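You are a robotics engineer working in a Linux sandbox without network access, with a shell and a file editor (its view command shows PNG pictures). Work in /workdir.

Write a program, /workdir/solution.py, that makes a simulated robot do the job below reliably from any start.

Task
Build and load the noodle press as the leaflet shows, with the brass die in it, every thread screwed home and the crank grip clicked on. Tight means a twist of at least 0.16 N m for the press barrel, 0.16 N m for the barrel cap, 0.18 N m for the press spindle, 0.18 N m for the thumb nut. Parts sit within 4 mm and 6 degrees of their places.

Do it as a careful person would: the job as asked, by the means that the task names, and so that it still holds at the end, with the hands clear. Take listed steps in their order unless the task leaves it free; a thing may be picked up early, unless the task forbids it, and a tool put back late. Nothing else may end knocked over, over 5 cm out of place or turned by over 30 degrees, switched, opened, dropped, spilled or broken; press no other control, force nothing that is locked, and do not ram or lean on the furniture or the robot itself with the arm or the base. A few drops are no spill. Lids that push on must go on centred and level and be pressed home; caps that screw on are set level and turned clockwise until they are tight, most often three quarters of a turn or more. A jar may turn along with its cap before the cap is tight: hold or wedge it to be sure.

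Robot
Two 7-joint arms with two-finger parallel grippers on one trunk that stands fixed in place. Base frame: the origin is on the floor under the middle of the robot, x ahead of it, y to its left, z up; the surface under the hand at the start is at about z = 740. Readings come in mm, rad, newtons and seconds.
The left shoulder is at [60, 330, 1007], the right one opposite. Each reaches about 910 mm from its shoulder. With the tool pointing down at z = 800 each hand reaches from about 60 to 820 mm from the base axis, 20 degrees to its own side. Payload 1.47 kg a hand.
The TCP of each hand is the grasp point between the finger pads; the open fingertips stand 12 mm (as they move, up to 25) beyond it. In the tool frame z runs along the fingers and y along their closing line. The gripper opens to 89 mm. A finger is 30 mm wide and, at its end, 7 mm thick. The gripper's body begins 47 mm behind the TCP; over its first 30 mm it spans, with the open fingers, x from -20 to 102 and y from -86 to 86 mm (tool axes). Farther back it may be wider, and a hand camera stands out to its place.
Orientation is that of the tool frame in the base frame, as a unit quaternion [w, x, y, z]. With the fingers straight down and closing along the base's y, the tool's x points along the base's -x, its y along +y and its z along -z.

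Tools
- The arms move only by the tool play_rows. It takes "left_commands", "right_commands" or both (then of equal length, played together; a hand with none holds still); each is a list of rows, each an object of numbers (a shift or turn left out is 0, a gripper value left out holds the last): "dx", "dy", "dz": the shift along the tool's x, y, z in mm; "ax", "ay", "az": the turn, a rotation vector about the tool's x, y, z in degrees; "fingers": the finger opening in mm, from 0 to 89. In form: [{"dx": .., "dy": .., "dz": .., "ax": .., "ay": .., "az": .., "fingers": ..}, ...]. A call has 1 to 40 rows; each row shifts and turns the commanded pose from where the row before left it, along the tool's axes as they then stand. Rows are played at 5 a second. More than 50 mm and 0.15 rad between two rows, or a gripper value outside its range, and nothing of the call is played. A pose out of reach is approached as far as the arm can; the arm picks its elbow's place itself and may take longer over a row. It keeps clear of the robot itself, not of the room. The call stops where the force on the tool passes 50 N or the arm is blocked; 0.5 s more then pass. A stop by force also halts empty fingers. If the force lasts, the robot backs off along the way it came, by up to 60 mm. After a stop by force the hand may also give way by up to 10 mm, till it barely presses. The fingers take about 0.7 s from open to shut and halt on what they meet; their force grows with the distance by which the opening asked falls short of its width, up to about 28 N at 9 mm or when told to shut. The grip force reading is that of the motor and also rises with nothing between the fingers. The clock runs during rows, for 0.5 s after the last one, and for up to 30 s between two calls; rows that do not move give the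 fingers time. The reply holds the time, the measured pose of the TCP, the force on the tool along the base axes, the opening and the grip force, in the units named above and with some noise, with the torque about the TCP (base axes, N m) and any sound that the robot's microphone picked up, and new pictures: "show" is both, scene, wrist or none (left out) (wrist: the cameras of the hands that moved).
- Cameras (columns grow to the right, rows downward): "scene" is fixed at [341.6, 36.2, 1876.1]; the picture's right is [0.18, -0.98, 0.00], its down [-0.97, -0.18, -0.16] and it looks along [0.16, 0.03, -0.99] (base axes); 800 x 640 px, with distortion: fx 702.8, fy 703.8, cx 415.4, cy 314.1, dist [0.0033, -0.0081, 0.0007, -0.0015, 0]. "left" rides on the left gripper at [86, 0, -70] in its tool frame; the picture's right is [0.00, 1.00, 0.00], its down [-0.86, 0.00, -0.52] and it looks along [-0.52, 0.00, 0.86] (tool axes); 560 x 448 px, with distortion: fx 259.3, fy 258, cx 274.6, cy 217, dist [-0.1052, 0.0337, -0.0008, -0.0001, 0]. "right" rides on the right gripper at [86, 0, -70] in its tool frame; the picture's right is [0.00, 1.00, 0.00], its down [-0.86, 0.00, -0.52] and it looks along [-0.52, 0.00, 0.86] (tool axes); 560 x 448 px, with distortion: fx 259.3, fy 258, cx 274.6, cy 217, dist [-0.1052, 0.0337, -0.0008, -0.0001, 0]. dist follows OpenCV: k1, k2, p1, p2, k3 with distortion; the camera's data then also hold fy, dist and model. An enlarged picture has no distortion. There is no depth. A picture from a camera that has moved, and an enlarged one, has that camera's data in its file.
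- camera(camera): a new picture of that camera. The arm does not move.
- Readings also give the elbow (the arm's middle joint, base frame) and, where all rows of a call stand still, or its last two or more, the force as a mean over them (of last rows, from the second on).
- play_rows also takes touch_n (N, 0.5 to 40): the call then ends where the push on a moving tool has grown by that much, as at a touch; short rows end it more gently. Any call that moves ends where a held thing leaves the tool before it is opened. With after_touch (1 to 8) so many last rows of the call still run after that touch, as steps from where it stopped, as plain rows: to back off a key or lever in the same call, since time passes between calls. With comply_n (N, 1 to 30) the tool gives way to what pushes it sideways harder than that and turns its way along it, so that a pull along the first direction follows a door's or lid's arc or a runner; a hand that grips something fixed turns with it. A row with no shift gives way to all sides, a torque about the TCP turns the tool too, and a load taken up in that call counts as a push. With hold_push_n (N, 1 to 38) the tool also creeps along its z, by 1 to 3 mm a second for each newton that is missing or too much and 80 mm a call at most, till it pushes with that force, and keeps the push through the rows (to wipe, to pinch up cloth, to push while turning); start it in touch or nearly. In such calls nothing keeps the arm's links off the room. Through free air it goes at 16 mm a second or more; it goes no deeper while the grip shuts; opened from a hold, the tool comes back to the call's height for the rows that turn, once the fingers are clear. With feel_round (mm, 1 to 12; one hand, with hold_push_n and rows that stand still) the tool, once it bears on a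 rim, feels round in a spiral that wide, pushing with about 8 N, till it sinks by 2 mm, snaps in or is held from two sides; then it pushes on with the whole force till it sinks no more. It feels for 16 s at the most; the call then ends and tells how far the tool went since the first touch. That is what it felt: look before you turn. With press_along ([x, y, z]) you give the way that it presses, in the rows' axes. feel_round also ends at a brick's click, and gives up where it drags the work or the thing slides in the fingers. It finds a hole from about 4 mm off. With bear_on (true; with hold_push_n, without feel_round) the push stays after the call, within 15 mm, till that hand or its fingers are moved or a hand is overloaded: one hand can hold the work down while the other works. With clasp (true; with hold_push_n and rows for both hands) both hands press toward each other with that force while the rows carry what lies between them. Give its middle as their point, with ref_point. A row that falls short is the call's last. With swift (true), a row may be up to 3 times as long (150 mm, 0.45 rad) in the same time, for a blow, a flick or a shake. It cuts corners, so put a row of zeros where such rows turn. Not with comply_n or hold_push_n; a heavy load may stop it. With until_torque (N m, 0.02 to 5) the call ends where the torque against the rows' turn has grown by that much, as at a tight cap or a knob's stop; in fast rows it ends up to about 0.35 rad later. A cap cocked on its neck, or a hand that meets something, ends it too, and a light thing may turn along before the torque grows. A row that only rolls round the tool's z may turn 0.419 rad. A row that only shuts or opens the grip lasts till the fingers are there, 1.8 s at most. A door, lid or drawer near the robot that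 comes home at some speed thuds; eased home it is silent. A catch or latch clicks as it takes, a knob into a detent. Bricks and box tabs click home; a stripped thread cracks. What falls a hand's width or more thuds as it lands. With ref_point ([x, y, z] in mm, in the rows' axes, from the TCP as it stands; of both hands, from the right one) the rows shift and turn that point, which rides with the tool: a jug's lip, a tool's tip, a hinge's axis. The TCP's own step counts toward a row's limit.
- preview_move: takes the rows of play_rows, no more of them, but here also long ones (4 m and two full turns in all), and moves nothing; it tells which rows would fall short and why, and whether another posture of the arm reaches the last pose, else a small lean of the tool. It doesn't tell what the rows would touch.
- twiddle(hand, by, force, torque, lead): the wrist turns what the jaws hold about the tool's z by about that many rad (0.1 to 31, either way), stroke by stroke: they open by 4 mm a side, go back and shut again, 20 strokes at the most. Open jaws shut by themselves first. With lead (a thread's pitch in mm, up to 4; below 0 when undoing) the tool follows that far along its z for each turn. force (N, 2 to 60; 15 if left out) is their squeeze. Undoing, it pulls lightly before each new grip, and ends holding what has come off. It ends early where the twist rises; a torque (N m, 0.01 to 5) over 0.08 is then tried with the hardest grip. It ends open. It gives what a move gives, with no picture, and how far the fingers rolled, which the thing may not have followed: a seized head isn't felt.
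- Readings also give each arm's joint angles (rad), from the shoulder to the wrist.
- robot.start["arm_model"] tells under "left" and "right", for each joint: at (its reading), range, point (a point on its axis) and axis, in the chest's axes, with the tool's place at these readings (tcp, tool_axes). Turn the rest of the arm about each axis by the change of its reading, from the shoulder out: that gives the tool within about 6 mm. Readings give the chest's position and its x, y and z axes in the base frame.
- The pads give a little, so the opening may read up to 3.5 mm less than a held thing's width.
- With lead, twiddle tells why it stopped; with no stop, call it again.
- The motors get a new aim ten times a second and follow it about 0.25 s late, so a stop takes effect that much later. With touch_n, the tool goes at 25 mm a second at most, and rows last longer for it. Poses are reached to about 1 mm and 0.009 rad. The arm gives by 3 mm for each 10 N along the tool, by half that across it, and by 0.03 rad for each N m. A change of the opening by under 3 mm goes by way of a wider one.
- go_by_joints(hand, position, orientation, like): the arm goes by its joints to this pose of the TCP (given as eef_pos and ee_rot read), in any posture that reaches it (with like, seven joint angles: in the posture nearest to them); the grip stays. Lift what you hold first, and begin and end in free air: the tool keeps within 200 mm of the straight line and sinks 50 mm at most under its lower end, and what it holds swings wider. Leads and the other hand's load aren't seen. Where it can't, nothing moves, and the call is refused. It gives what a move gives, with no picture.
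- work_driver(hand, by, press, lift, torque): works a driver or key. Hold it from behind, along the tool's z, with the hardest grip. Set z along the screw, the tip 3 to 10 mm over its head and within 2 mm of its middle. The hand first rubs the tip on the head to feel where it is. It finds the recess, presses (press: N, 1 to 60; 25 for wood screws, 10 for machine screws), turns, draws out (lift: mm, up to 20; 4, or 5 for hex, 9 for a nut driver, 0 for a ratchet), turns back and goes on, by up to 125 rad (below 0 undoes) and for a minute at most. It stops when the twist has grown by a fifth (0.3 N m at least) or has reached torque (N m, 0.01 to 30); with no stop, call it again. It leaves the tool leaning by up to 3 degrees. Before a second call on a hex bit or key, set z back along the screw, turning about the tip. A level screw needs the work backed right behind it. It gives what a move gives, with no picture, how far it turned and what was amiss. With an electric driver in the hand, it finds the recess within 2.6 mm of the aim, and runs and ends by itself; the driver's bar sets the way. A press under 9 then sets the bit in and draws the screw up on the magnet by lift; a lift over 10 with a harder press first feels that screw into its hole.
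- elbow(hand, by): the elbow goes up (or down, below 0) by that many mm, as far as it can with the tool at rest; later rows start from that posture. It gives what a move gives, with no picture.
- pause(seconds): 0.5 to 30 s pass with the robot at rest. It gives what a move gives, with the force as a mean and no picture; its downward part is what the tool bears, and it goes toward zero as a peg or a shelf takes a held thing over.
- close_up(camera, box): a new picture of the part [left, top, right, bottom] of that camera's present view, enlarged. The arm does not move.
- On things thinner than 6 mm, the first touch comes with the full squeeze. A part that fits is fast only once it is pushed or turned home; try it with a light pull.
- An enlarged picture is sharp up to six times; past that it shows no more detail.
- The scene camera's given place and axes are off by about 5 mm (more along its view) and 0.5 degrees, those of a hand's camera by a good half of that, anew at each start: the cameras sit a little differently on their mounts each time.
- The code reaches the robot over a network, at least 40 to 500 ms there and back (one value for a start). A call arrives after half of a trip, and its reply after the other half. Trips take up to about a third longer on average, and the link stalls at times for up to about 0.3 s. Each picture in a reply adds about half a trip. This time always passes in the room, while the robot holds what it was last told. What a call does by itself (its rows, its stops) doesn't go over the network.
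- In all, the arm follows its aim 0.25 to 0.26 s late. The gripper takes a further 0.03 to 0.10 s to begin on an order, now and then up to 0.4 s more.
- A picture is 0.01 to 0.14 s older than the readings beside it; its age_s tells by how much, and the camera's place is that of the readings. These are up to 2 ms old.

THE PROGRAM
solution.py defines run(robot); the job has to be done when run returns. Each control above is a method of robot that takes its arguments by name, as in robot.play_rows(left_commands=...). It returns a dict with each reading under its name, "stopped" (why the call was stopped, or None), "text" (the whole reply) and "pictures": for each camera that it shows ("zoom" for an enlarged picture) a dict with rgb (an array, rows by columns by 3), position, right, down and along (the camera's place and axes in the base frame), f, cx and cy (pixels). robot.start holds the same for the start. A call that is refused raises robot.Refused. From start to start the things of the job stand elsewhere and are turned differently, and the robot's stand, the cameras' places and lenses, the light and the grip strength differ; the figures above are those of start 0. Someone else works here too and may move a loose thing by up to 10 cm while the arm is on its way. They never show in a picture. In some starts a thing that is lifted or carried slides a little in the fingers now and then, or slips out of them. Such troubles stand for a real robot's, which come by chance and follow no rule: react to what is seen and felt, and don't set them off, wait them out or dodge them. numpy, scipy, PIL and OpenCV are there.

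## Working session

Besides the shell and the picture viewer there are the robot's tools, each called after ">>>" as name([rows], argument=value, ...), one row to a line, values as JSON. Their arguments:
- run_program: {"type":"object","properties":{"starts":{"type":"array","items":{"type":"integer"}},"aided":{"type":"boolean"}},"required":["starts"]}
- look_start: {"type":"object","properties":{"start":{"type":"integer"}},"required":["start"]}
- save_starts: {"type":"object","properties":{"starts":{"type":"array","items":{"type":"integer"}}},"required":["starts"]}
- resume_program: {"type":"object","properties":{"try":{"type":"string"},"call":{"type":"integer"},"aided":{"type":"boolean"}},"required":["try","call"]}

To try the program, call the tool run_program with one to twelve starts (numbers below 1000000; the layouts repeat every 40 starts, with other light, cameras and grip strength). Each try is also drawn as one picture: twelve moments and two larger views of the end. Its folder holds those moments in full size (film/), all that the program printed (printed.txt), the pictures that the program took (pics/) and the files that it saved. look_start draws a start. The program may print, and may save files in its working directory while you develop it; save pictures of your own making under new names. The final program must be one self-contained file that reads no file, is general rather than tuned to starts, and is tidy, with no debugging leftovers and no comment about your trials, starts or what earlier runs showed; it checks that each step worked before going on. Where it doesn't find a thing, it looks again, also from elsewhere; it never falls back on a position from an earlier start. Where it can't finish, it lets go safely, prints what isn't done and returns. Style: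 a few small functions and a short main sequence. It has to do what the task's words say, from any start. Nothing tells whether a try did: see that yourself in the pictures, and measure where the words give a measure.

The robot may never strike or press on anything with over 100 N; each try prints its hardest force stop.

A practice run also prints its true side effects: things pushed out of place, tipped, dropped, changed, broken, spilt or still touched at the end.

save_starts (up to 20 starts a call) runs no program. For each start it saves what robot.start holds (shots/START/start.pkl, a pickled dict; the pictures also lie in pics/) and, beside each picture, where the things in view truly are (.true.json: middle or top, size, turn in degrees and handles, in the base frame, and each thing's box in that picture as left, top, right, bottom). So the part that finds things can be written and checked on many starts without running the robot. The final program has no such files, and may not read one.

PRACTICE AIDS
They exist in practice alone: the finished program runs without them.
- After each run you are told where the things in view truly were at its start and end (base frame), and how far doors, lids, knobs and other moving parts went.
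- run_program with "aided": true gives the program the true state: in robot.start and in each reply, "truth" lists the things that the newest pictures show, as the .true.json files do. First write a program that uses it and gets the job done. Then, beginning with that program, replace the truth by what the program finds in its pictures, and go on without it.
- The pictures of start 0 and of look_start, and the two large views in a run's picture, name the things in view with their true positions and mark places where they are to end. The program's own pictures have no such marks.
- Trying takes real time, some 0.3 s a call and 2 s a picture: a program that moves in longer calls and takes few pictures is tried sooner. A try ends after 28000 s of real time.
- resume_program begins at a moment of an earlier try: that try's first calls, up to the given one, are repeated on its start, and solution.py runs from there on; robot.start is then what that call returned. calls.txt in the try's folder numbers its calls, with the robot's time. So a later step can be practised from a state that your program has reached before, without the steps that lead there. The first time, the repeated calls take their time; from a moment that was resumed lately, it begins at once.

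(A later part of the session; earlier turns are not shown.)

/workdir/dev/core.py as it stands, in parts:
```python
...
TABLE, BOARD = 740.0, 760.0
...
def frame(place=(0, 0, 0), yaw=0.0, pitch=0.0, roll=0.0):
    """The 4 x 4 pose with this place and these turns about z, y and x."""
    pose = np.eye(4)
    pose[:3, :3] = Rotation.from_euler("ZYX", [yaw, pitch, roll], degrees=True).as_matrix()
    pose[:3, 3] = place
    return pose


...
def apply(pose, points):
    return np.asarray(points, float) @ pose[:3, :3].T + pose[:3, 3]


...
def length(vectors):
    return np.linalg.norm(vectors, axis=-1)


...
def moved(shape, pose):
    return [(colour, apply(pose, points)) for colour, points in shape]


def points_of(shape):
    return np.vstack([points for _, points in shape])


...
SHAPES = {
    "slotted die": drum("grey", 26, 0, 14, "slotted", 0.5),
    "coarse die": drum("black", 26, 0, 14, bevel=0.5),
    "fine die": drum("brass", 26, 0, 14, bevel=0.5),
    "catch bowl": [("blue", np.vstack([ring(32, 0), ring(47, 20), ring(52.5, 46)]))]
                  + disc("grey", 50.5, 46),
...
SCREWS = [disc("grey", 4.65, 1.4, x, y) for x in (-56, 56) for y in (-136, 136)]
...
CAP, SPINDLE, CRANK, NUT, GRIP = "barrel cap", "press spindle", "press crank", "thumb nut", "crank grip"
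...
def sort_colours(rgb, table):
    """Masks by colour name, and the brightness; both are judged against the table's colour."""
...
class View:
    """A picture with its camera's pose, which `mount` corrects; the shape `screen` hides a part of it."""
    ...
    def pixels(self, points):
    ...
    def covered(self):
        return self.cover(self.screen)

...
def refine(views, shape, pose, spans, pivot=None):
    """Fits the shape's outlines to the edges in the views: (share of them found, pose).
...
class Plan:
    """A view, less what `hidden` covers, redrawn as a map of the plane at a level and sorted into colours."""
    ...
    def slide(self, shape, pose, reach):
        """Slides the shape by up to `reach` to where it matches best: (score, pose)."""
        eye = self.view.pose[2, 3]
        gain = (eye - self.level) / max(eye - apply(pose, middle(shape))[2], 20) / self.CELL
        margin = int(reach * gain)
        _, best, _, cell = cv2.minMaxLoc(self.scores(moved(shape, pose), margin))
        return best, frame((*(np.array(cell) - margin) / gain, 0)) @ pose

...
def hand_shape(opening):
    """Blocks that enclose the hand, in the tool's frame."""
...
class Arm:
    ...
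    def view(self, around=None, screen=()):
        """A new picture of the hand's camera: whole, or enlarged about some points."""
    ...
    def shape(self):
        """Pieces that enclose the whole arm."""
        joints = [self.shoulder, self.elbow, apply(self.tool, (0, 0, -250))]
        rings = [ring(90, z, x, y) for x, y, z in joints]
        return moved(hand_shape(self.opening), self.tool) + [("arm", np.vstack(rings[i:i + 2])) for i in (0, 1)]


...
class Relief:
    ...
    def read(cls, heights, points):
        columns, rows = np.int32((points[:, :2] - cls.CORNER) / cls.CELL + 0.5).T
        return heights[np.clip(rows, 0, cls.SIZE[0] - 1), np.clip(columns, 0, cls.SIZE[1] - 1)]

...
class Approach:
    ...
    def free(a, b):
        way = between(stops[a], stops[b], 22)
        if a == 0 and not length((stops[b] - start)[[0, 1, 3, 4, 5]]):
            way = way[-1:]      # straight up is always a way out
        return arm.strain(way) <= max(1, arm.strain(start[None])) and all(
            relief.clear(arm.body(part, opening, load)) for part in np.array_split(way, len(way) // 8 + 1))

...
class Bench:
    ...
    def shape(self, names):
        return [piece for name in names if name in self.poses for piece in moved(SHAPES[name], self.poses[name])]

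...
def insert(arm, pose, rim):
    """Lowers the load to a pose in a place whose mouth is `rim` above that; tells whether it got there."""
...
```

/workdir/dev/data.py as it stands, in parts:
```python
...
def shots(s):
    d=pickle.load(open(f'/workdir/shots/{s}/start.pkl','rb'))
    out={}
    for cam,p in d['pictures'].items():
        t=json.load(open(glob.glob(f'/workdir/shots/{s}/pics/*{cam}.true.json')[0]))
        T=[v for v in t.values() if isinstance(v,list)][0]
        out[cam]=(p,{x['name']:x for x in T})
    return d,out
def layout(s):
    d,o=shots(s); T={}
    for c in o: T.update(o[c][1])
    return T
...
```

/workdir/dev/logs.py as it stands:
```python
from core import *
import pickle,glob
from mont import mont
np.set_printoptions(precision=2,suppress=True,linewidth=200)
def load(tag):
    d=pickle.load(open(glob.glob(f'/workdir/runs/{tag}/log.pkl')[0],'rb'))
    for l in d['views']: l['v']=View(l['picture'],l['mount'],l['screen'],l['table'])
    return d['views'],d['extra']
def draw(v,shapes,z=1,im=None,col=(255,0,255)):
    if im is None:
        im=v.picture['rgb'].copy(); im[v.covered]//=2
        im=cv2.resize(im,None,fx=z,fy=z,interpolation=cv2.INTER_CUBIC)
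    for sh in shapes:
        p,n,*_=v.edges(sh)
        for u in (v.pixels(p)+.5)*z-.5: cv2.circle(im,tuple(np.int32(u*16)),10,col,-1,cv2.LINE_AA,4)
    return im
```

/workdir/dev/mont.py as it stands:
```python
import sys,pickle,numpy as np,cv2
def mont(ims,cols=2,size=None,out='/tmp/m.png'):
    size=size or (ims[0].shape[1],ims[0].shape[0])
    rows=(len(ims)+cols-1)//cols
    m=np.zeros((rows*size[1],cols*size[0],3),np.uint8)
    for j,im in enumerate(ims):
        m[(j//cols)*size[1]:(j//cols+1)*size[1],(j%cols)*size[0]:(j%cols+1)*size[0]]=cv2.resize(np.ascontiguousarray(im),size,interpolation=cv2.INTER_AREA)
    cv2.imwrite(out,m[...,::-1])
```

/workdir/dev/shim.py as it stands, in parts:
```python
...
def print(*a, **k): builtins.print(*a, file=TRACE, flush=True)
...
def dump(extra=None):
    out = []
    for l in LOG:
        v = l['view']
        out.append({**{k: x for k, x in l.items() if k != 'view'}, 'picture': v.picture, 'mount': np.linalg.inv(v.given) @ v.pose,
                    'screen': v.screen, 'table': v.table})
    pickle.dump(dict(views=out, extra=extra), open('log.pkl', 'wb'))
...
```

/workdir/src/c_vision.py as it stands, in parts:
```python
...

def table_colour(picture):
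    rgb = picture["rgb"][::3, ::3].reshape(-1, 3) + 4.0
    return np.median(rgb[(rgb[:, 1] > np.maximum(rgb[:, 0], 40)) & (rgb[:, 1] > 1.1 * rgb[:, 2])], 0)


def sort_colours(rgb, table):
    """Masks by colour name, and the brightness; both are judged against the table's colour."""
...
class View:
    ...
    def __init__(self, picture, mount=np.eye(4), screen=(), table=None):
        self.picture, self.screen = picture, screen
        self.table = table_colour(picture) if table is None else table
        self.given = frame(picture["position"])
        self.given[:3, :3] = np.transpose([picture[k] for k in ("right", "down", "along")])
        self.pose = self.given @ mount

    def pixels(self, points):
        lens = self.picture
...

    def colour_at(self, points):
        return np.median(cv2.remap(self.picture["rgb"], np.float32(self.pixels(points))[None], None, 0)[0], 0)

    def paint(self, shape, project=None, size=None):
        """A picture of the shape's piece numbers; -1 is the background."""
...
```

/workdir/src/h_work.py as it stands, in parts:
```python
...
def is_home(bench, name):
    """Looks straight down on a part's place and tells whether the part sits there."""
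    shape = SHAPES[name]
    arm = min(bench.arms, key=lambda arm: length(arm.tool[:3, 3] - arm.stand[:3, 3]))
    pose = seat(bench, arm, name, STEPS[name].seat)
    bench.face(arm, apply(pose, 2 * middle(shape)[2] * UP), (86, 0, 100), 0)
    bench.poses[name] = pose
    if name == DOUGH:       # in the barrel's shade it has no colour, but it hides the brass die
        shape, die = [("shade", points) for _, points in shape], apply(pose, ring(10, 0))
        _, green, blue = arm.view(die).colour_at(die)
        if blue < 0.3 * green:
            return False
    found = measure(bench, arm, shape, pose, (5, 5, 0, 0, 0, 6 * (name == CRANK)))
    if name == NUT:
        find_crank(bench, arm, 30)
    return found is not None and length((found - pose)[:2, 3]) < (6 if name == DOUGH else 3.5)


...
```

```bash
cd /workdir/dev; export OMP_NUM_THREADS=1; cat > /tmp/a.py <<'EOF'
import sys; sys.path.insert(0,'/workdir/dev')
from logs import *
V,P=load('031_start53')
for i,l in enumerate(V[:16]): print(i,round(l['t']),l['by'][-3:])
ims=[]
for l in V[8:13]:
    v=l['v']; stand=l['poses']['stand']; plan=Plan(v); sc,board=plan.slide(SHAPES['stand'],stand,25); out=[]
    sh=[]
    for screw in SCREWS:
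        score,rough=plan.slide(screw,board,12); q,pose=refine([v],screw,rough,(2,2,0,0,0,0)); out.append((round(score,2),round(q,2))); sh.append(moved(screw,pose))
    print(round(sc,2),(board-stand)[:2,3],out,v.table)
    ims.append(draw(v,sh+[moved(SHAPES['stand'],board)]))
mont(ims,3)
EOF
python /tmp/a.py
```

```text
0 0 ['__init__', '_ainit', '__init__']
1 0 ['__init__', '_ainit', '__init__']
2 19 ['get_ready', 'survey', 'overviews']
3 50 ['_cal', 'calibrate', 'view']
4 56 ['_cal', 'calibrate', 'view']
5 60 ['_cal', 'calibrate', 'view']
6 67 ['_cal', 'calibrate', 'view']
7 73 ['_cal', 'calibrate', 'view']
8 88 ['_cal', 'calibrate', 'view']
9 93 ['_cal', 'calibrate', 'view']
10 99 ['_cal', 'calibrate', 'view']
11 104 ['_cal', 'calibrate', 'view']
12 110 ['_cal', 'calibrate', 'view']
13 122 ['recover', 'survey', 'overviews']
14 155 ['get_ready', 'survey', 'overviews']
15 184 ['_cal', 'calibrate', 'view']
0.04 [ 4.92 -1.23] [(0.0, np.float64(0.04)), (0.0, np.float64(0.12)), (0.0, np.float64(0.03)), (0.0, np.float64(0.15))] [ 73. 115.  64.]
0.03 [10.52 15.2 ] [(0.0, np.float64(0.09)), (0.0, 0.0), (0.0, np.float64(0.1)), (0.0, np.float64(0.24))] [ 73. 115.  64.]
0.05 [7.39 1.23] [(0.0, np.float64(0.08)), (0.0, np.float64(0.1)), (0.0, np.float64(0.12)), (0.0, np.float64(0.11))] [ 73. 115.  64.]
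0.02 [23.41  2.34] [(0.0, np.float64(0.06)), (0.0, np.float64(0.01)), (0.0, 0.0), (0.0, np.float64(0.04))] [ 73. 115.  64.]
0.03 [24.63  3.7 ] [(0.0, np.float64(0.08)), (0.0, np.float64(0.03)), (0.0, np.float64(0.17)), (0.0, np.float64(0.16))] [ 73. 115.  64.]
```

View /tmp/m.png

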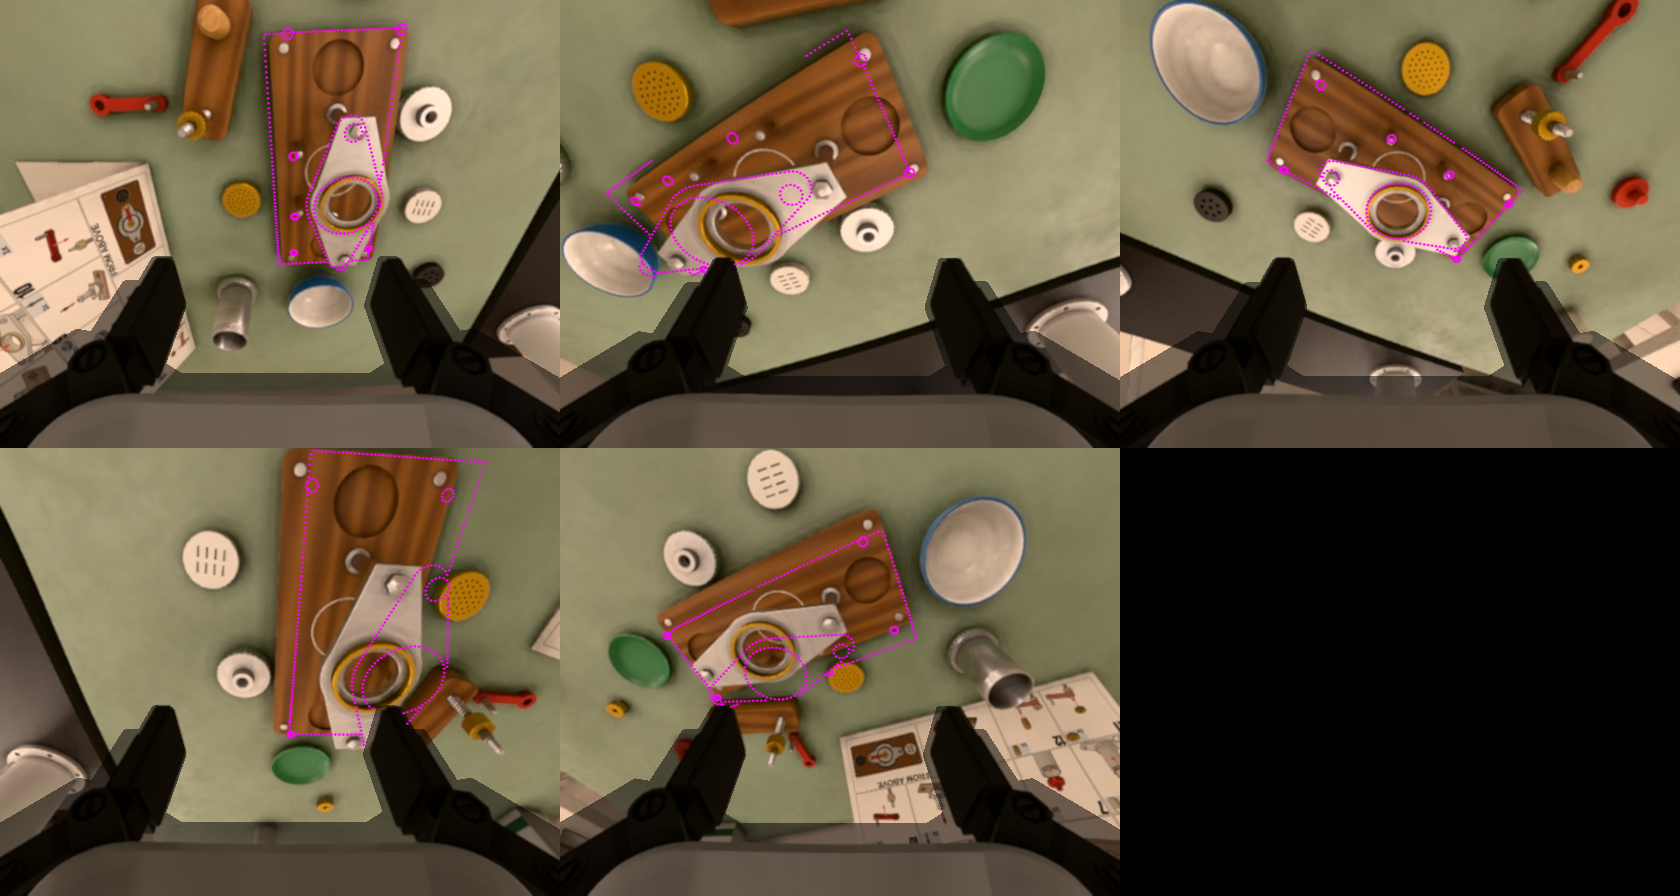

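```bash
cd /workdir; ls shots | sort -n | tr '\n' ' '; cat dev/data.py dev/tdet2.py; cat dev/tdet.py
```

```text
0 1 2 3 4 5 6 7 8 9 10 11 12 13 14 15 16 17 18 19 import pickle,json,glob,numpy as np
def shots(s):
    d=pickle.load(open(f'/workdir/shots/{s}/start.pkl','rb'))
    out={}
    for cam,p in d['pictures'].items():
        t=json.load(open(glob.glob(f'/workdir/shots/{s}/pics/*{cam}.true.json')[0]))
        T=[v for v in t.values() if isinstance(v,list)][0]
        out[cam]=(p,{x['name']:x for x in T})
    return d,out
def layout(s):
    d,o=shots(s); T={}
    for c in o: T.update(o[c][1])
    return T
def pic(path):
    import cv2
    p=json.load(open(path.replace('.png','.json'))); p['rgb']=cv2.imread(path)[...,::-1].copy(); return p
"""detection on all overview pictures of logs + start pictures: good/bad scores"""
import sys,time,core
from logs import *
from data import *
def rests(name):
    yaws = {"stand": (-8, 0, 8), "rack": range(0, 360, 15), "press crank": range(0, 360, 15)}.get(name, (0,))
    return [resting(SHAPES[name],frame(yaw=yaw),(0, 0, TABLE)) for yaw in yaws]
def pics():
    for t in (1,2,5,6,7,8,9,10):
        V,_=load(f'022_start{t}'); ls=[l for l in V if 'overviews' in l['by'] and l['picture']['rgb'].shape[1]==800]
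        for l in ls[:1]+ls[1:][-1:]: yield f'L{t}',l['v'],l['truth']
    for s in (0,3,4,11,12,13,14,15,16,17,18,19):
        d,o=shots(s); yield f'S{s}',View(o['scene'][0]),layout(s)
TN={'saucer':'dough saucer','rack':'spindle rack'}
names=[n for n in SHAPES if n not in IN_RACK] if len(sys.argv)<2 else sys.argv[1:]
res={}
for tag,v,L in pics():
    t0=time.time(); plan=Plan(v)
    for n in names:
        sh=SHAPES[n]; t=L.get(TN.get(n,n))
        if n=='rack':
            sh=sh+[p for k in IN_RACK for p in moved(SHAPES[k],IN_RACK[k]) if p[1][:,2].max()>30]
            if 'press spindle' in L and 'crank grip' in L: t=dict(centre=(np.array(L['press spindle']['centre'])+L['crank grip']['centre'])/2,foot_top_z=[740])
        if n=='stand' and 'dough saucer' in L: t=dict(centre=np.array(L['dough saucer']['centre'])+[25,230,0],foot_top_z=[740])
        if t is None or t['foot_top_z'][0]>745: res.setdefault(n,[]).append((tag,-.011,0,'')); continue
        f=plan.search(sh,rests(n))
        c=np.array(t['centre'][:2]); pos=lambda P: apply(P,middle(sh))[:2]
        good=max([a for a,P in f if length(pos(P)-c)<22]+[0])
        bad=max([(a,tuple(pos(P).round())) for a,P in f if length(pos(P)-c)>=35]+[(0,(0,0))])
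        who=min(L,key=lambda k:length(np.array(L[k]['centre'][:2])-bad[1])); who=who if length(np.array(L[who]['centre'][:2])-bad[1])<45 else '?'
        res.setdefault(n,[]).append((tag,good,bad[0],who))
print(' '*16,' '.join(f'{r[0]:>3}' for r in res[names[0]]))
for n,v in res.items():
    print(f'{n:13}good',' '.join(f'{int(r[1]*99):2d} ' for r in v)); print(' '*13+'bad ',' '.join(f'{int(r[2]*99):2d}'+(' ?'[r[3]=='?']) for r in v))
import sys,time
from core import *
from data import *
from mont import mont
np.set_printoptions(precision=2,suppress=True,linewidth=200)
def rests(n):
    if n=='stand': return [frame((0,0,BOARD),y) for y in (-10,0,10)]
    if n in('rack','press crank'): return [frame((0,0,TABLE),y) for y in range(0,360,15)]
    if n in IN_RACK: return [frame((0,0,TABLE+IN_RACK[n][2,3]))]
    return [frame((0,0,TABLE))]
TN={'saucer':'dough saucer','rack':'spindle rack'}
cam=sys.argv[1]; S=eval(sys.argv[2]) if len(sys.argv)>2 else range(20)
res={}
for s in S:
    d,o=shots(s); p,T=o[cam]; L=layout(s); t0=time.time()
    plan=Plan(View(p))
    for n,sh in SHAPES.items():
        f=plan.search(sh,rests(n)); t=L.get(TN.get(n,n))
        if n=='stand':
            if 'dough saucer' not in L: continue
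            c=np.array(L['dough saucer']['centre'][:2])+[25,230]
        elif t is None: continue
        else: c=np.array(t['centre'][:2])
        pos=lambda P: apply(P,[34 if n=='press crank' else 0,0,0])[:2]
        good=max([a for a,P in f if length(pos(P)-c)<22]+[0]); bad=max([(a,tuple(pos(P).round())) for a,P in f if length(pos(P)-c)>=35]+[(0,(0,0))])
        who=min(L,key=lambda k:length(np.array(L[k]['centre'][:2])-bad[1])); who=who if length(np.array(L[who]['centre'][:2])-bad[1])<35 else '?'
        res.setdefault(n,[]).append((s,good,bad[0],who,TN.get(n,n) in T or n=='stand'))
    print(s,round(time.time()-t0,1),end='; ',flush=True)
print()
for n,v in res.items():
    print(f'{n:14}good',' '.join(f'{int(g*100):3d}'+(' ' if vis else '*') for s,g,b,w,vis in v)); print(' '*14+'bad ',' '.join(f'{int(b*100):3d} ' for s,g,b,w,vis in v), sorted(set(w for s,g,b,w,vis in v if b>.45)))
```

>>> save_starts(starts=[120,121,122,123,124,125,126,127,128,129,130,131,132,133,134,135,136,137,138,139])

```text
shots/120: start.pkl, pics/000_scene.true.json, pics/000_right.true.json, pics/000_left.true.json
shots/121: start.pkl, pics/000_scene.true.json, pics/000_right.true.json, pics/000_left.true.json
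shots/122: start.pkl, pics/000_scene.true.json, pics/000_right.true.json, pics/000_left.true.json
shots/123: start.pkl, pics/000_scene.true.json, pics/000_right.true.json, pics/000_left.true.json
shots/124: start.pkl, pics/000_scene.true.json, pics/000_right.true.json, pics/000_left.true.json
shots/125: start.pkl, pics/000_scene.true.json, pics/000_right.true.json, pics/000_left.true.json
shots/126: start.pkl, pics/000_scene.true.json, pics/000_right.true.json, pics/000_left.true.json
shots/127: start.pkl, pics/000_scene.true.json, pics/000_right.true.json, pics/000_left.true.json
shots/128: start.pkl, pics/000_scene.true.json, pics/000_right.true.json, pics/000_left.true.json
shots/129: start.pkl, pics/000_scene.true.json, pics/000_right.true.json, pics/000_left.true.json
shots/130: start.pkl, pics/000_scene.true.json, pics/000_right.true.json, pics/000_left.true.json
shots/131: start.pkl, pics/000_scene.true.json, pics/000_right.true.json, pics/000_left.true.json
shots/132: start.pkl, pics/000_scene.true.json, pics/000_right.true.json, pics/000_left.true.json
shots/133: start.pkl, pics/000_scene.true.json, pics/000_right.true.json, pics/000_left.true.json
shots/134: start.pkl, pics/000_scene.true.json, pics/000_right.true.json, pics/000_left.true.json
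shots/135: start.pkl, pics/000_scene.true.json, pics/000_right.true.json, pics/000_left.true.json
shots/136: start.pkl, pics/000_scene.true.json, pics/000_right.true.json, pics/000_left.true.json
shots/137: start.pkl, pics/000_scene.true.json, pics/000_right.true.json, pics/000_left.true.json
shots/138: start.pkl, pics/000_scene.true.json, pics/000_right.true.json, pics/000_left.true.json
shots/139: start.pkl, pics/000_scene.true.json, pics/000_right.true.json, pics/000_left.true.json
```

>>> save_starts(starts=[40,41,42,43,44,45,46,47,48,49,50,51,52,53,54,55,56,57,58,59])

```text
shots/40: start.pkl, pics/000_scene.true.json, pics/000_right.true.json, pics/000_left.true.json
shots/41: start.pkl, pics/000_scene.true.json, pics/000_right.true.json, pics/000_left.true.json
shots/42: start.pkl, pics/000_scene.true.json, pics/000_right.true.json, pics/000_left.true.json
shots/43: start.pkl, pics/000_scene.true.json, pics/000_right.true.json, pics/000_left.true.json
shots/44: start.pkl, pics/000_scene.true.json, pics/000_right.true.json, pics/000_left.true.json
shots/45: start.pkl, pics/000_scene.true.json, pics/000_right.true.json, pics/000_left.true.json
shots/46: start.pkl, pics/000_scene.true.json, pics/000_right.true.json, pics/000_left.true.json
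shots/47: start.pkl, pics/000_scene.true.json, pics/000_right.true.json, pics/000_left.true.json
shots/48: start.pkl, pics/000_scene.true.json, pics/000_right.true.json, pics/000_left.true.json
shots/49: start.pkl, pics/000_scene.true.json, pics/000_right.true.json, pics/000_left.true.json
shots/50: start.pkl, pics/000_scene.true.json, pics/000_right.true.json, pics/000_left.true.json
shots/51: start.pkl, pics/000_scene.true.json, pics/000_right.true.json, pics/000_left.true.json
shots/52: start.pkl, pics/000_scene.true.json, pics/000_right.true.json, pics/000_left.true.json
shots/53: start.pkl, pics/000_scene.true.json, pics/000_right.true.json, pics/000_left.true.json
shots/54: start.pkl, pics/000_scene.true.json, pics/000_right.true.json, pics/000_left.true.json
shots/55: start.pkl, pics/000_scene.true.json, pics/000_right.true.json, pics/000_left.true.json
shots/56: start.pkl, pics/000_scene.true.json, pics/000_right.true.json, pics/000_left.true.json
shots/57: start.pkl, pics/000_scene.true.json, pics/000_right.true.json, pics/000_left.true.json
shots/58: start.pkl, pics/000_scene.true.json, pics/000_right.true.json, pics/000_left.true.json
shots/59: start.pkl, pics/000_scene.true.json, pics/000_right.true.json, pics/000_left.true.json
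```

>>> save_starts(starts=[160,161,162,163,164,165,166,167,168,169,170,171,172,173,174,175,176,177,178,179])

```text
shots/160: start.pkl, pics/000_scene.true.json, pics/000_right.true.json, pics/000_left.true.json
shots/161: start.pkl, pics/000_scene.true.json, pics/000_right.true.json, pics/000_left.true.json
shots/162: start.pkl, pics/000_scene.true.json, pics/000_right.true.json, pics/000_left.true.json
shots/163: start.pkl, pics/000_scene.true.json, pics/000_right.true.json, pics/000_left.true.json
shots/164: start.pkl, pics/000_scene.true.json, pics/000_right.true.json, pics/000_left.true.json
shots/165: start.pkl, pics/000_scene.true.json, pics/000_right.true.json, pics/000_left.true.json
shots/166: start.pkl, pics/000_scene.true.json, pics/000_right.true.json, pics/000_left.true.json
shots/167: start.pkl, pics/000_scene.true.json, pics/000_right.true.json, pics/000_left.true.json
shots/168: start.pkl, pics/000_scene.true.json, pics/000_right.true.json, pics/000_left.true.json
shots/169: start.pkl, pics/000_scene.true.json, pics/000_right.true.json, pics/000_left.true.json
shots/170: start.pkl, pics/000_scene.true.json, pics/000_right.true.json, pics/000_left.true.json
shots/171: start.pkl, pics/000_scene.true.json, pics/000_right.true.json, pics/000_left.true.json
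shots/172: start.pkl, pics/000_scene.true.json, pics/000_right.true.json, pics/000_left.true.json
shots/173: start.pkl, pics/000_scene.true.json, pics/000_right.true.json, pics/000_left.true.json
shots/174: start.pkl, pics/000_scene.true.json, pics/000_right.true.json, pics/000_left.true.json
shots/175: start.pkl, pics/000_scene.true.json, pics/000_right.true.json, pics/000_left.true.json
shots/176: start.pkl, pics/000_scene.true.json, pics/000_right.true.json, pics/000_left.true.json
shots/177: start.pkl, pics/000_scene.true.json, pics/000_right.true.json, pics/000_left.true.json
shots/178: start.pkl, pics/000_scene.true.json, pics/000_right.true.json, pics/000_left.true.json
shots/179: start.pkl, pics/000_scene.true.json, pics/000_right.true.json, pics/000_left.true.json
```

>>> save_starts(starts=[200,201,202,203,204,205,206,207,208,209,210,211,212,213,214,215,216,217,218,219])

```text
shots/200: start.pkl, pics/000_scene.true.json, pics/000_right.true.json, pics/000_left.true.json
shots/201: start.pkl, pics/000_scene.true.json, pics/000_right.true.json, pics/000_left.true.json
shots/202: start.pkl, pics/000_scene.true.json, pics/000_right.true.json, pics/000_left.true.json
shots/203: start.pkl, pics/000_scene.true.json, pics/000_right.true.json, pics/000_left.true.json
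shots/204: start.pkl, pics/000_scene.true.json, pics/000_right.true.json, pics/000_left.true.json
shots/205: start.pkl, pics/000_scene.true.json, pics/000_right.true.json, pics/000_left.true.json
shots/206: start.pkl, pics/000_scene.true.json, pics/000_right.true.json, pics/000_left.true.json
shots/207: start.pkl, pics/000_scene.true.json, pics/000_right.true.json, pics/000_left.true.json
shots/208: start.pkl, pics/000_scene.true.json, pics/000_right.true.json, pics/000_left.true.json
shots/209: start.pkl, pics/000_scene.true.json, pics/000_right.true.json, pics/000_left.true.json
shots/210: start.pkl, pics/000_scene.true.json, pics/000_right.true.json, pics/000_left.true.json
shots/211: start.pkl, pics/000_scene.true.json, pics/000_right.true.json, pics/000_left.true.json
shots/212: start.pkl, pics/000_scene.true.json, pics/000_right.true.json, pics/000_left.true.json
shots/213: start.pkl, pics/000_scene.true.json, pics/000_right.true.json, pics/000_left.true.json
shots/214: start.pkl, pics/000_scene.true.json, pics/000_right.true.json, pics/000_left.true.json
shots/215: start.pkl, pics/000_scene.true.json, pics/000_right.true.json, pics/000_left.true.json
shots/216: start.pkl, pics/000_scene.true.json, pics/000_right.true.json, pics/000_left.true.json
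shots/217: start.pkl, pics/000_scene.true.json, pics/000_right.true.json, pics/000_left.true.json
shots/218: start.pkl, pics/000_scene.true.json, pics/000_right.true.json, pics/000_left.true.json
shots/219: start.pkl, pics/000_scene.true.json, pics/000_right.true.json, pics/000_left.true.json
```

```bash
cd /workdir/dev; export OMP_NUM_THREADS=1; cat > /tmp/a.py <<'EOF'
import sys,os; sys.path.insert(0,'/workdir/dev')
from logs import *
from data import *
class R: pass
S=sorted(int(s) for s in os.listdir('/workdir/shots'))
def samples(v):
    g=np.mgrid[260:730:6,-520:520:6].reshape(2,-1).T; px=v.pixels(np.c_[g,np.full(len(g),TABLE)])
    h,w=v.picture['rgb'].shape[:2]; ok=(px>=0).all(1)&(px[:,0]<w-1)&(px[:,1]<h-1)
    px=np.int32(px[ok]); return px
def new(v):
    px=samples(v); rgb=v.picture['rgb'][px[:,1],px[:,0]]+4.0
    green=rgb[:,1]/(rgb[:,0]+20); a,b=np.quantile(green,(.5,.9))
    return np.median(rgb[(green>=a)&(green<=b)],0)
def new2(p):
    rgb = p["rgb"][::3, ::3].reshape(-1, 3) + 4.0
    green=(rgb[:,1]-rgb[:,0])
    for _ in range(1):
        a,b=np.quantile(green,(.8,.95))
    return np.median(rgb[(green>=a)&(green<=b)],0)
rows=[];ims=[]
for s in S:
    d,o=shots(s); r=R(); r.start=d; arms=[Arm(r,x) for x in ('left','right')]
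    for cam,(p,T) in o.items():
        scr=[q for a in arms for q in a.shape()] if cam=='scene' else (lambda a:moved(hand_shape(89)[:1]+hand_shape(89)[5:],a.tool))(arms[cam=='right'])
        v=View(p,screen=scr); px=samples(v); free=~v.covered[px[:,1],px[:,0]]
        for t in T.values():
            l,tp,rr,b=t['box']; free&=~((px[:,0]>=l)&(px[:,0]<=rr)&(px[:,1]>=tp)&(px[:,1]<=b))
        rgb=p['rgb'][px[:,1],px[:,0]]+4.0; true=np.median(rgb[free],0)
        def err(c): e=np.log(c/true); return np.array([e[1],e[0]-e[1],e[2]-e[1]])
        rows.append((s,cam,true,err(v.table),err(new(v)),err(new2(p)),free.mean(),len(px)))
for k,n in ((3,'old'),(4,'geo'),(5,'quant')):
    E=np.array([r[k] for r in rows]); print(n,'mean',E.mean(0),'sd',E.std(0),'max',abs(E).max(0))
    for i in np.argsort(-abs(E[:,1:]).max(1))[:6]: print('   ',rows[i][:3],E[i],round(rows[i][6],2),rows[i][7])
T=np.array([r[2] for r in rows]); print('G',np.percentile(T[:,1],[0,5,50,95,100]),'R/G',np.percentile(T[:,0]/T[:,1],[0,5,50,95,100]),'B/G',np.percentile(T[:,2]/T[:,1],[0,5,50,95,100]))
print(sorted([(round(r[2][1]),r[0],r[1]) for r in rows])[::-1][:8]); print(sorted([(round(r[2][1]),r[0],r[1]) for r in rows])[:8]); print(sorted([(round(float(r[2][0]/r[2][1]),2),r[0],r[1]) for r in rows])[::-1][:8]);print(sorted([(round(float(r[2][0]/r[2][1]),2),r[0],r[1]) for r in rows])[:8])
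EOF
python /tmp/a.py
```

```text
Traceback (most recent call last):
  File "/tmp/a.py", line 27, in <module>
    l,tp,rr,b=t['box']; free&=~((px[:,0]>=l)&(px[:,0]<=rr)&(px[:,1]>=tp)&(px[:,1]<=b))
              ~^^^^^^^
KeyError: 'box'
```

```bash
cd /workdir/dev; export OMP_NUM_THREADS=1; python -c "
from data import *
print(list(shots(0)[1]['scene'][1].values())[0])"; K=$(python -c "
from data import *
print([k for k in list(shots(0)[1]['scene'][1].values())[0] if 'box' in k][0])"); sed -i "s/t\['box'\]/t['$K']/" /tmp/a.py; python /tmp/a.py
```

```text
{'name': 'catch bowl', 'centre': [391.0, 216.0, 763.0], 'size': [108.0, 105.0, 46.0], 'yaw': -60.0, 'tilt': 0, 'foot_top_z': [740.0, 786.0], 'box': [268, 337, 336, 399]}Traceback (most recent call last):
  File "/tmp/a.py", line 27, in <module>
    l,tp,rr,b=t['box']; free&=~((px[:,0]>=l)&(px[:,0]<=rr)&(px[:,1]>=tp)&(px[:,1]<=b))
              ~^^^^^^^
KeyError: 'box'
```

```bash
cd /workdir/dev; export OMP_NUM_THREADS=1; sed -i "s/t\['box'\]/t.get('box',(0,0,0,0))/" /tmp/a.py; python /tmp/a.py
```

```text
old mean [ 0.02 -0.02 -0.  ] sd [0.04 0.07 0.04] max [0.32 0.79 0.43]
    (216, 'right', array([135., 116.,  82.])) [-0.29 -0.79 -0.43] 0.91 6376
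    (139, 'scene', array([135., 118.,  85.])) [-0.26 -0.63 -0.4 ] 0.64 13741
    (124, 'right', array([139., 134., 101.])) [-0.32 -0.52 -0.25] 0.82 12429
    (53, 'right', array([155., 149., 111.])) [-0.26 -0.49 -0.29] 0.75 10801
    (166, 'right', array([136., 138., 114.])) [ 0.11 -0.05 -0.01] 0.77 7397
    (164, 'scene', array([132., 128.,  96.])) [ 0.01 -0.05 -0.01] 0.37 13746
geo mean [ 0.04 -0.01  0.01] sd [0.02 0.01 0.01] max [0.1  0.05 0.04]
    (166, 'right', array([136., 138., 114.])) [ 0.08 -0.05 -0.01] 0.77 7397
    (166, 'scene', array([108., 113.,  91.])) [ 0.04 -0.04 -0.01] 0.31 13746
    (12, 'scene', array([ 97., 102.,  79.])) [ 0.1  -0.03  0.04] 0.63 12515
    (164, 'scene', array([132., 128.,  96.])) [ 0.06 -0.04  0.01] 0.37 13746
    (178, 'scene', array([88., 96., 70.])) [ 0.1  -0.01  0.03] 0.43 13746
    (53, 'scene', array([106., 110.,  84.])) [ 0.07 -0.03  0.01] 0.3 13746
quant mean [ 0.05 -0.01  0.01] sd [0.08 0.02 0.01] max [1.26 0.22 0.04]
    (216, 'right', array([135., 116.,  82.])) [-1.26  0.22 -0.01] 0.91 6376
    (166, 'right', array([136., 138., 114.])) [ 0.14 -0.05 -0.02] 0.77 7397
    (12, 'scene', array([ 97., 102.,  79.])) [ 0.1  -0.04  0.02] 0.63 12515
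    (166, 'scene', array([108., 113.,  91.])) [ 0.07 -0.04  0.01] 0.31 13746
    (139, 'scene', array([135., 118.,  85.])) [-0.1  -0.   -0.04] 0.64 13741
    (0, 'scene', array([94., 97., 72.])) [ 0.04 -0.04  0.  ] 0.4 13746
G [ 73.   102.95 134.   167.1  200.  ] R/G [0.76 0.87 0.93 0.98 1.16] B/G [0.71 0.75 0.79 0.84 0.9 ]
[(200, 4, 'right'), (199, 217, 'left'), (186, 211, 'left'), (179, 14, 'right'), (177, 164, 'right'), (174, 217, 'right'), (174, 168, 'left'), (174, 136, 'right')]
[(73, 208, 'scene'), (78, 123, 'left'), (92, 16, 'left'), (96, 178, 'right'), (96, 178, 'scene'), (97, 0, 'scene'), (98, 46, 'scene'), (98, 49, 'scene')]
[(1.16, 216, 'right'), (1.14, 139, 'scene'), (1.04, 124, 'right'), (1.04, 53, 'right'), (1.03, 164, 'scene'), (1.01, 46, 'left'), (0.99, 214, 'scene'), (0.99, 166, 'right')]
[(0.76, 215, 'left'), (0.81, 214, 'right'), (0.82, 52, 'right'), (0.84, 47, 'right'), (0.84, 52, 'scene'), (0.84, 121, 'scene'), (0.85, 5, 'right'), (0.85, 6, 'left')]
```

```bash
cd /workdir; export OMP_NUM_THREADS=1; python - <<'EOF'
def sub(path, old, new):
    s=open(path).read(); assert s.count(old)==1,(old,s.count(old)); open(path,'w').write(s.replace(old,new))
sub('src/c_vision.py','''def table_colour(picture):
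    rgb = picture["rgb"][::3, ::3].reshape(-1, 3) + 4.0
    return np.median(rgb[(rgb[:, 1] > np.maximum(rgb[:, 0], 40)) & (rgb[:, 1] > 1.1 * rgb[:, 2])], 0)


''','')
sub('src/c_vision.py','''        self.table = table_colour(picture) if table is None else table
        self.given''','''        self.given''')
sub('src/c_vision.py','''        self.pose = self.given @ mount
''','''        self.pose = self.given @ mount
        self.table = self.table_colour() if table is None else table
''')
sub('src/c_vision.py','''    def colour_at(self, points):
        return np.median(cv2.remap(self.picture["rgb"], np.float32(self.pixels(points))[None], None, 0)[0], 0)
''','''    def colours(self, points):
        """The colours at those of the points that are in the picture."""
        rgb, spots = self.picture["rgb"], np.int32(self.pixels(points))[:, ::-1]
        return rgb[tuple(spots[((spots >= 0) & (spots < rgb.shape[:2])).all(1)].T)] + 4.0

    def table_colour(self):
        """The colour of the green table top, as this camera renders it."""
        rgb = self.colours(np.mgrid[260:730:6, -520:520:6, TABLE:TABLE + 1].reshape(3, -1).T)
        greenest = rgb[np.argsort((rgb[:, 0] + 20) / rgb[:, 1])]
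        return np.median(greenest[len(rgb) // 10:len(rgb) // 2], 0)
''')
sub('src/h_work.py','''        _, green, blue = arm.view(die).colour_at(die)
        if blue < 0.3 * green:''','''        _, green, blue = np.median(arm.view(die).colours(die), 0)
        if blue < 0.3 * green + 3:''')
EOF
bash dev/build.sh; cd dev; cat > tlight.py <<'EOF'
"""scores at the true places in all saved start pictures"""
import sys,os
from logs import *
from data import *
class R: pass
S=sorted(int(s) for s in os.listdir('/workdir/shots'))[int(sys.argv[1])::2]
TN={'saucer':'dough saucer'}; res=[]
for s in S:
    d,o=shots(s); r=R(); r.start=d; arms=[Arm(r,x) for x in ('left','right')]; L=layout(s)
    for cam,(p,T) in o.items():
        scr=[q for a in arms for q in a.shape()] if cam=='scene' else (lambda a:moved(hand_shape(89)[:1]+hand_shape(89)[5:],a.tool))(arms[cam=='right'])
        v=View(p,screen=scr); plan=Plan(v); h,w=p['rgb'].shape[:2]
        for n in SHAPES:
            t=L.get(TN.get('saucer' if n=='stand' else n,n))
            if n=='rack' or t is None or n!='stand' and TN.get(n,n) not in T: continue
            c=t['centre']; P=frame((c[0]+25,c[1]+230,760)) if n=='stand' else frame((c[0],c[1],740),t['yaw'])@frame((-34,0,0)) if n==CRANK else frame((c[0],c[1],t['foot_top_z'][0]))
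            sh=SHAPES[n]; px=v.pixels(apply(P,points_of(sh)))
            if (px<5).any() or (px>(w-5,h-5)).any(): continue
            m=v.paint(moved(sh,P))>=0
            if (m&v.covered).sum()>0.03*m.sum(): continue
            sc,Q=plan.slide(sh,P,20); res.append((n,s,cam,sc,length((Q-P)[:2,3]),px.mean(0)))
pickle.dump(res,open(f'/tmp/light{sys.argv[1]}.pkl','wb'))
EOF
cat > tlight2.py <<'EOF'
import pickle,numpy as np
res=pickle.load(open('/tmp/light0.pkl','rb'))+pickle.load(open('/tmp/light1.pkl','rb'))
for cams in (('scene',),('left','right')):
  print(cams)
  for n in dict.fromkeys(r[0] for r in res):
    rs=sorted([r for r in res if r[0]==n and r[2] in cams],key=lambda r:r[3]); sc=[r[3] for r in rs]
    if rs: print(f'{n:14}{len(rs):4}',np.percentile(sc,[10,50]).round(2),' '.join(f'{r[1]}{r[2][0]}:{r[3]:.2f}' for r in rs[:7]))
EOF
(python tlight.py 0 &  python tlight.py 1; wait); python tlight2.py
```

```text
('scene',)
slotted die     60 [0.71 0.76] 167s:0.46 59s:0.55 170s:0.63 172s:0.65 48s:0.68 179s:0.70 128s:0.71
coarse die      60 [0.75 0.85] 174s:0.60 219s:0.67 139s:0.68 59s:0.69 43s:0.70 19s:0.72 179s:0.75
press barrel    53 [0.62 0.67] 168s:0.55 15s:0.58 59s:0.60 208s:0.61 179s:0.61 42s:0.62 169s:0.63
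barrel cap      57 [0.74 0.8 ] 202s:0.47 125s:0.64 59s:0.69 172s:0.72 52s:0.74 129s:0.74 208s:0.74
press spindle   59 [0.49 0.54] 8s:0.39 164s:0.39 19s:0.46 59s:0.47 139s:0.48 4s:0.48 133s:0.49
thumb nut       71 [0.76 0.79] 166s:0.71 163s:0.73 202s:0.74 51s:0.75 6s:0.76 139s:0.76 216s:0.76
crank grip      63 [0.54 0.66] 138s:0.41 130s:0.45 168s:0.46 11s:0.50 203s:0.50 57s:0.53 135s:0.54
rice dough      50 [0.74 0.8 ] 211s:0.53 121s:0.63 176s:0.68 137s:0.72 162s:0.73 164s:0.74 217s:0.74
press piston    56 [0.76 0.8 ] 174s:0.58 136s:0.72 59s:0.74 4s:0.74 44s:0.75 219s:0.76 57s:0.76
press crank     58 [0.59 0.64] 217s:0.51 133s:0.51 14s:0.55 134s:0.57 214s:0.58 59s:0.59 203s:0.60
saucer          13 [0.77 0.84] 51s:0.77 59s:0.77 57s:0.77 219s:0.79 126s:0.81 19s:0.82 122s:0.84
stand            2 [0.58 0.6 ] 59s:0.58 12s:0.63
fine die        66 [0.82 0.89] 216s:0.75 176s:0.76 16s:0.76 164s:0.77 59s:0.78 15s:0.81 55s:0.81
catch bowl      32 [0.69 0.77] 56s:0.62 132s:0.64 7s:0.68 208s:0.68 171s:0.70 211s:0.70 175s:0.71
('left', 'right')
slotted die    139 [0.46 0.7 ] 179l:0.24 132r:0.24 219l:0.25 59l:0.26 139l:0.27 19l:0.28 127r:0.31
coarse die     174 [0.69 0.82] 139r:0.18 55l:0.31 135l:0.33 164r:0.37 15l:0.37 139l:0.38 4r:0.43
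press barrel   118 [0.55 0.63] 216l:0.45 162r:0.49 0l:0.50 216r:0.52 52r:0.53 18l:0.53 160r:0.53
barrel cap     125 [0.59 0.74] 206r:0.35 122l:0.37 202l:0.37 42r:0.37 6r:0.39 162l:0.39 162r:0.39
press spindle  130 [0.47 0.52] 43r:0.41 137r:0.42 122l:0.43 216r:0.44 13r:0.44 0l:0.45 202r:0.45
thumb nut      139 [0.57 0.68] 200l:0.40 160l:0.41 203r:0.45 43r:0.46 0l:0.47 212l:0.48 3r:0.53
crank grip     166 [0.41 0.48] 138l:0.31 217l:0.32 55l:0.36 8l:0.36 168l:0.37 15l:0.38 41l:0.39
rice dough     127 [0.71 0.77] 57l:0.56 217l:0.58 129l:0.62 177l:0.66 162l:0.66 17l:0.66 138l:0.67
press piston   142 [0.63 0.71] 172l:0.42 52l:0.44 132r:0.57 121r:0.58 0l:0.60 177l:0.60 177r:0.61
press crank    138 [0.46 0.55] 13r:0.38 55r:0.41 213r:0.41 138r:0.42 132r:0.42 18r:0.43 212l:0.44
saucer         145 [0.72 0.79] 19l:0.67 138l:0.69 171l:0.70 204l:0.71 179l:0.71 6l:0.71 55l:0.71
stand          160 [0.53 0.59] 122r:0.48 135r:0.50 46r:0.51 15l:0.51 15r:0.52 40l:0.52 136l:0.52
fine die       131 [0.29 0.8 ] 162l:0.00 55l:0.06 15l:0.13 202l:0.16 176r:0.18 42l:0.19 16r:0.21
catch bowl     152 [0.72 0.78] 125r:0.61 49l:0.62 167r:0.64 54r:0.67 207r:0.68 129l:0.68 169l:0.68
```

```bash
cd /workdir/dev; export OMP_NUM_THREADS=1; cat > /tmp/a.py <<'EOF'
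import sys,os; sys.path.insert(0,'/workdir/dev')
from logs import *
from data import *
COL=dict(table=(90,140,90),wood=(120,70,30),beech=(230,180,120),blue=(0,0,255),green=(0,255,0),grey=(200,200,200),black=(40,40,40),brass=(255,220,0),red=(255,0,0))
ims=[]
for s,c in ((216,'right'),(217,'left'),(162,'left'),(123,'left')):
    p=shots(s)[1][c][0]; v=View(p); m,_=sort_colours(cv2.GaussianBlur(np.float32(p['rgb']),(0,0),.7),v.table); im=np.full_like(p['rgb'],(255,0,255))
    for k,col in COL.items(): im[m[k]]=col
    ims.append((p['rgb'][:340],im[:340]))
mont([a for a,b in ims[:2]]+[b for a,b in ims[:2]]+[a for a,b in ims[2:]]+[b for a,b in ims[2:]],2,size=(560,340))
EOF
python /tmp/a.py
```

```text
(no output)
```

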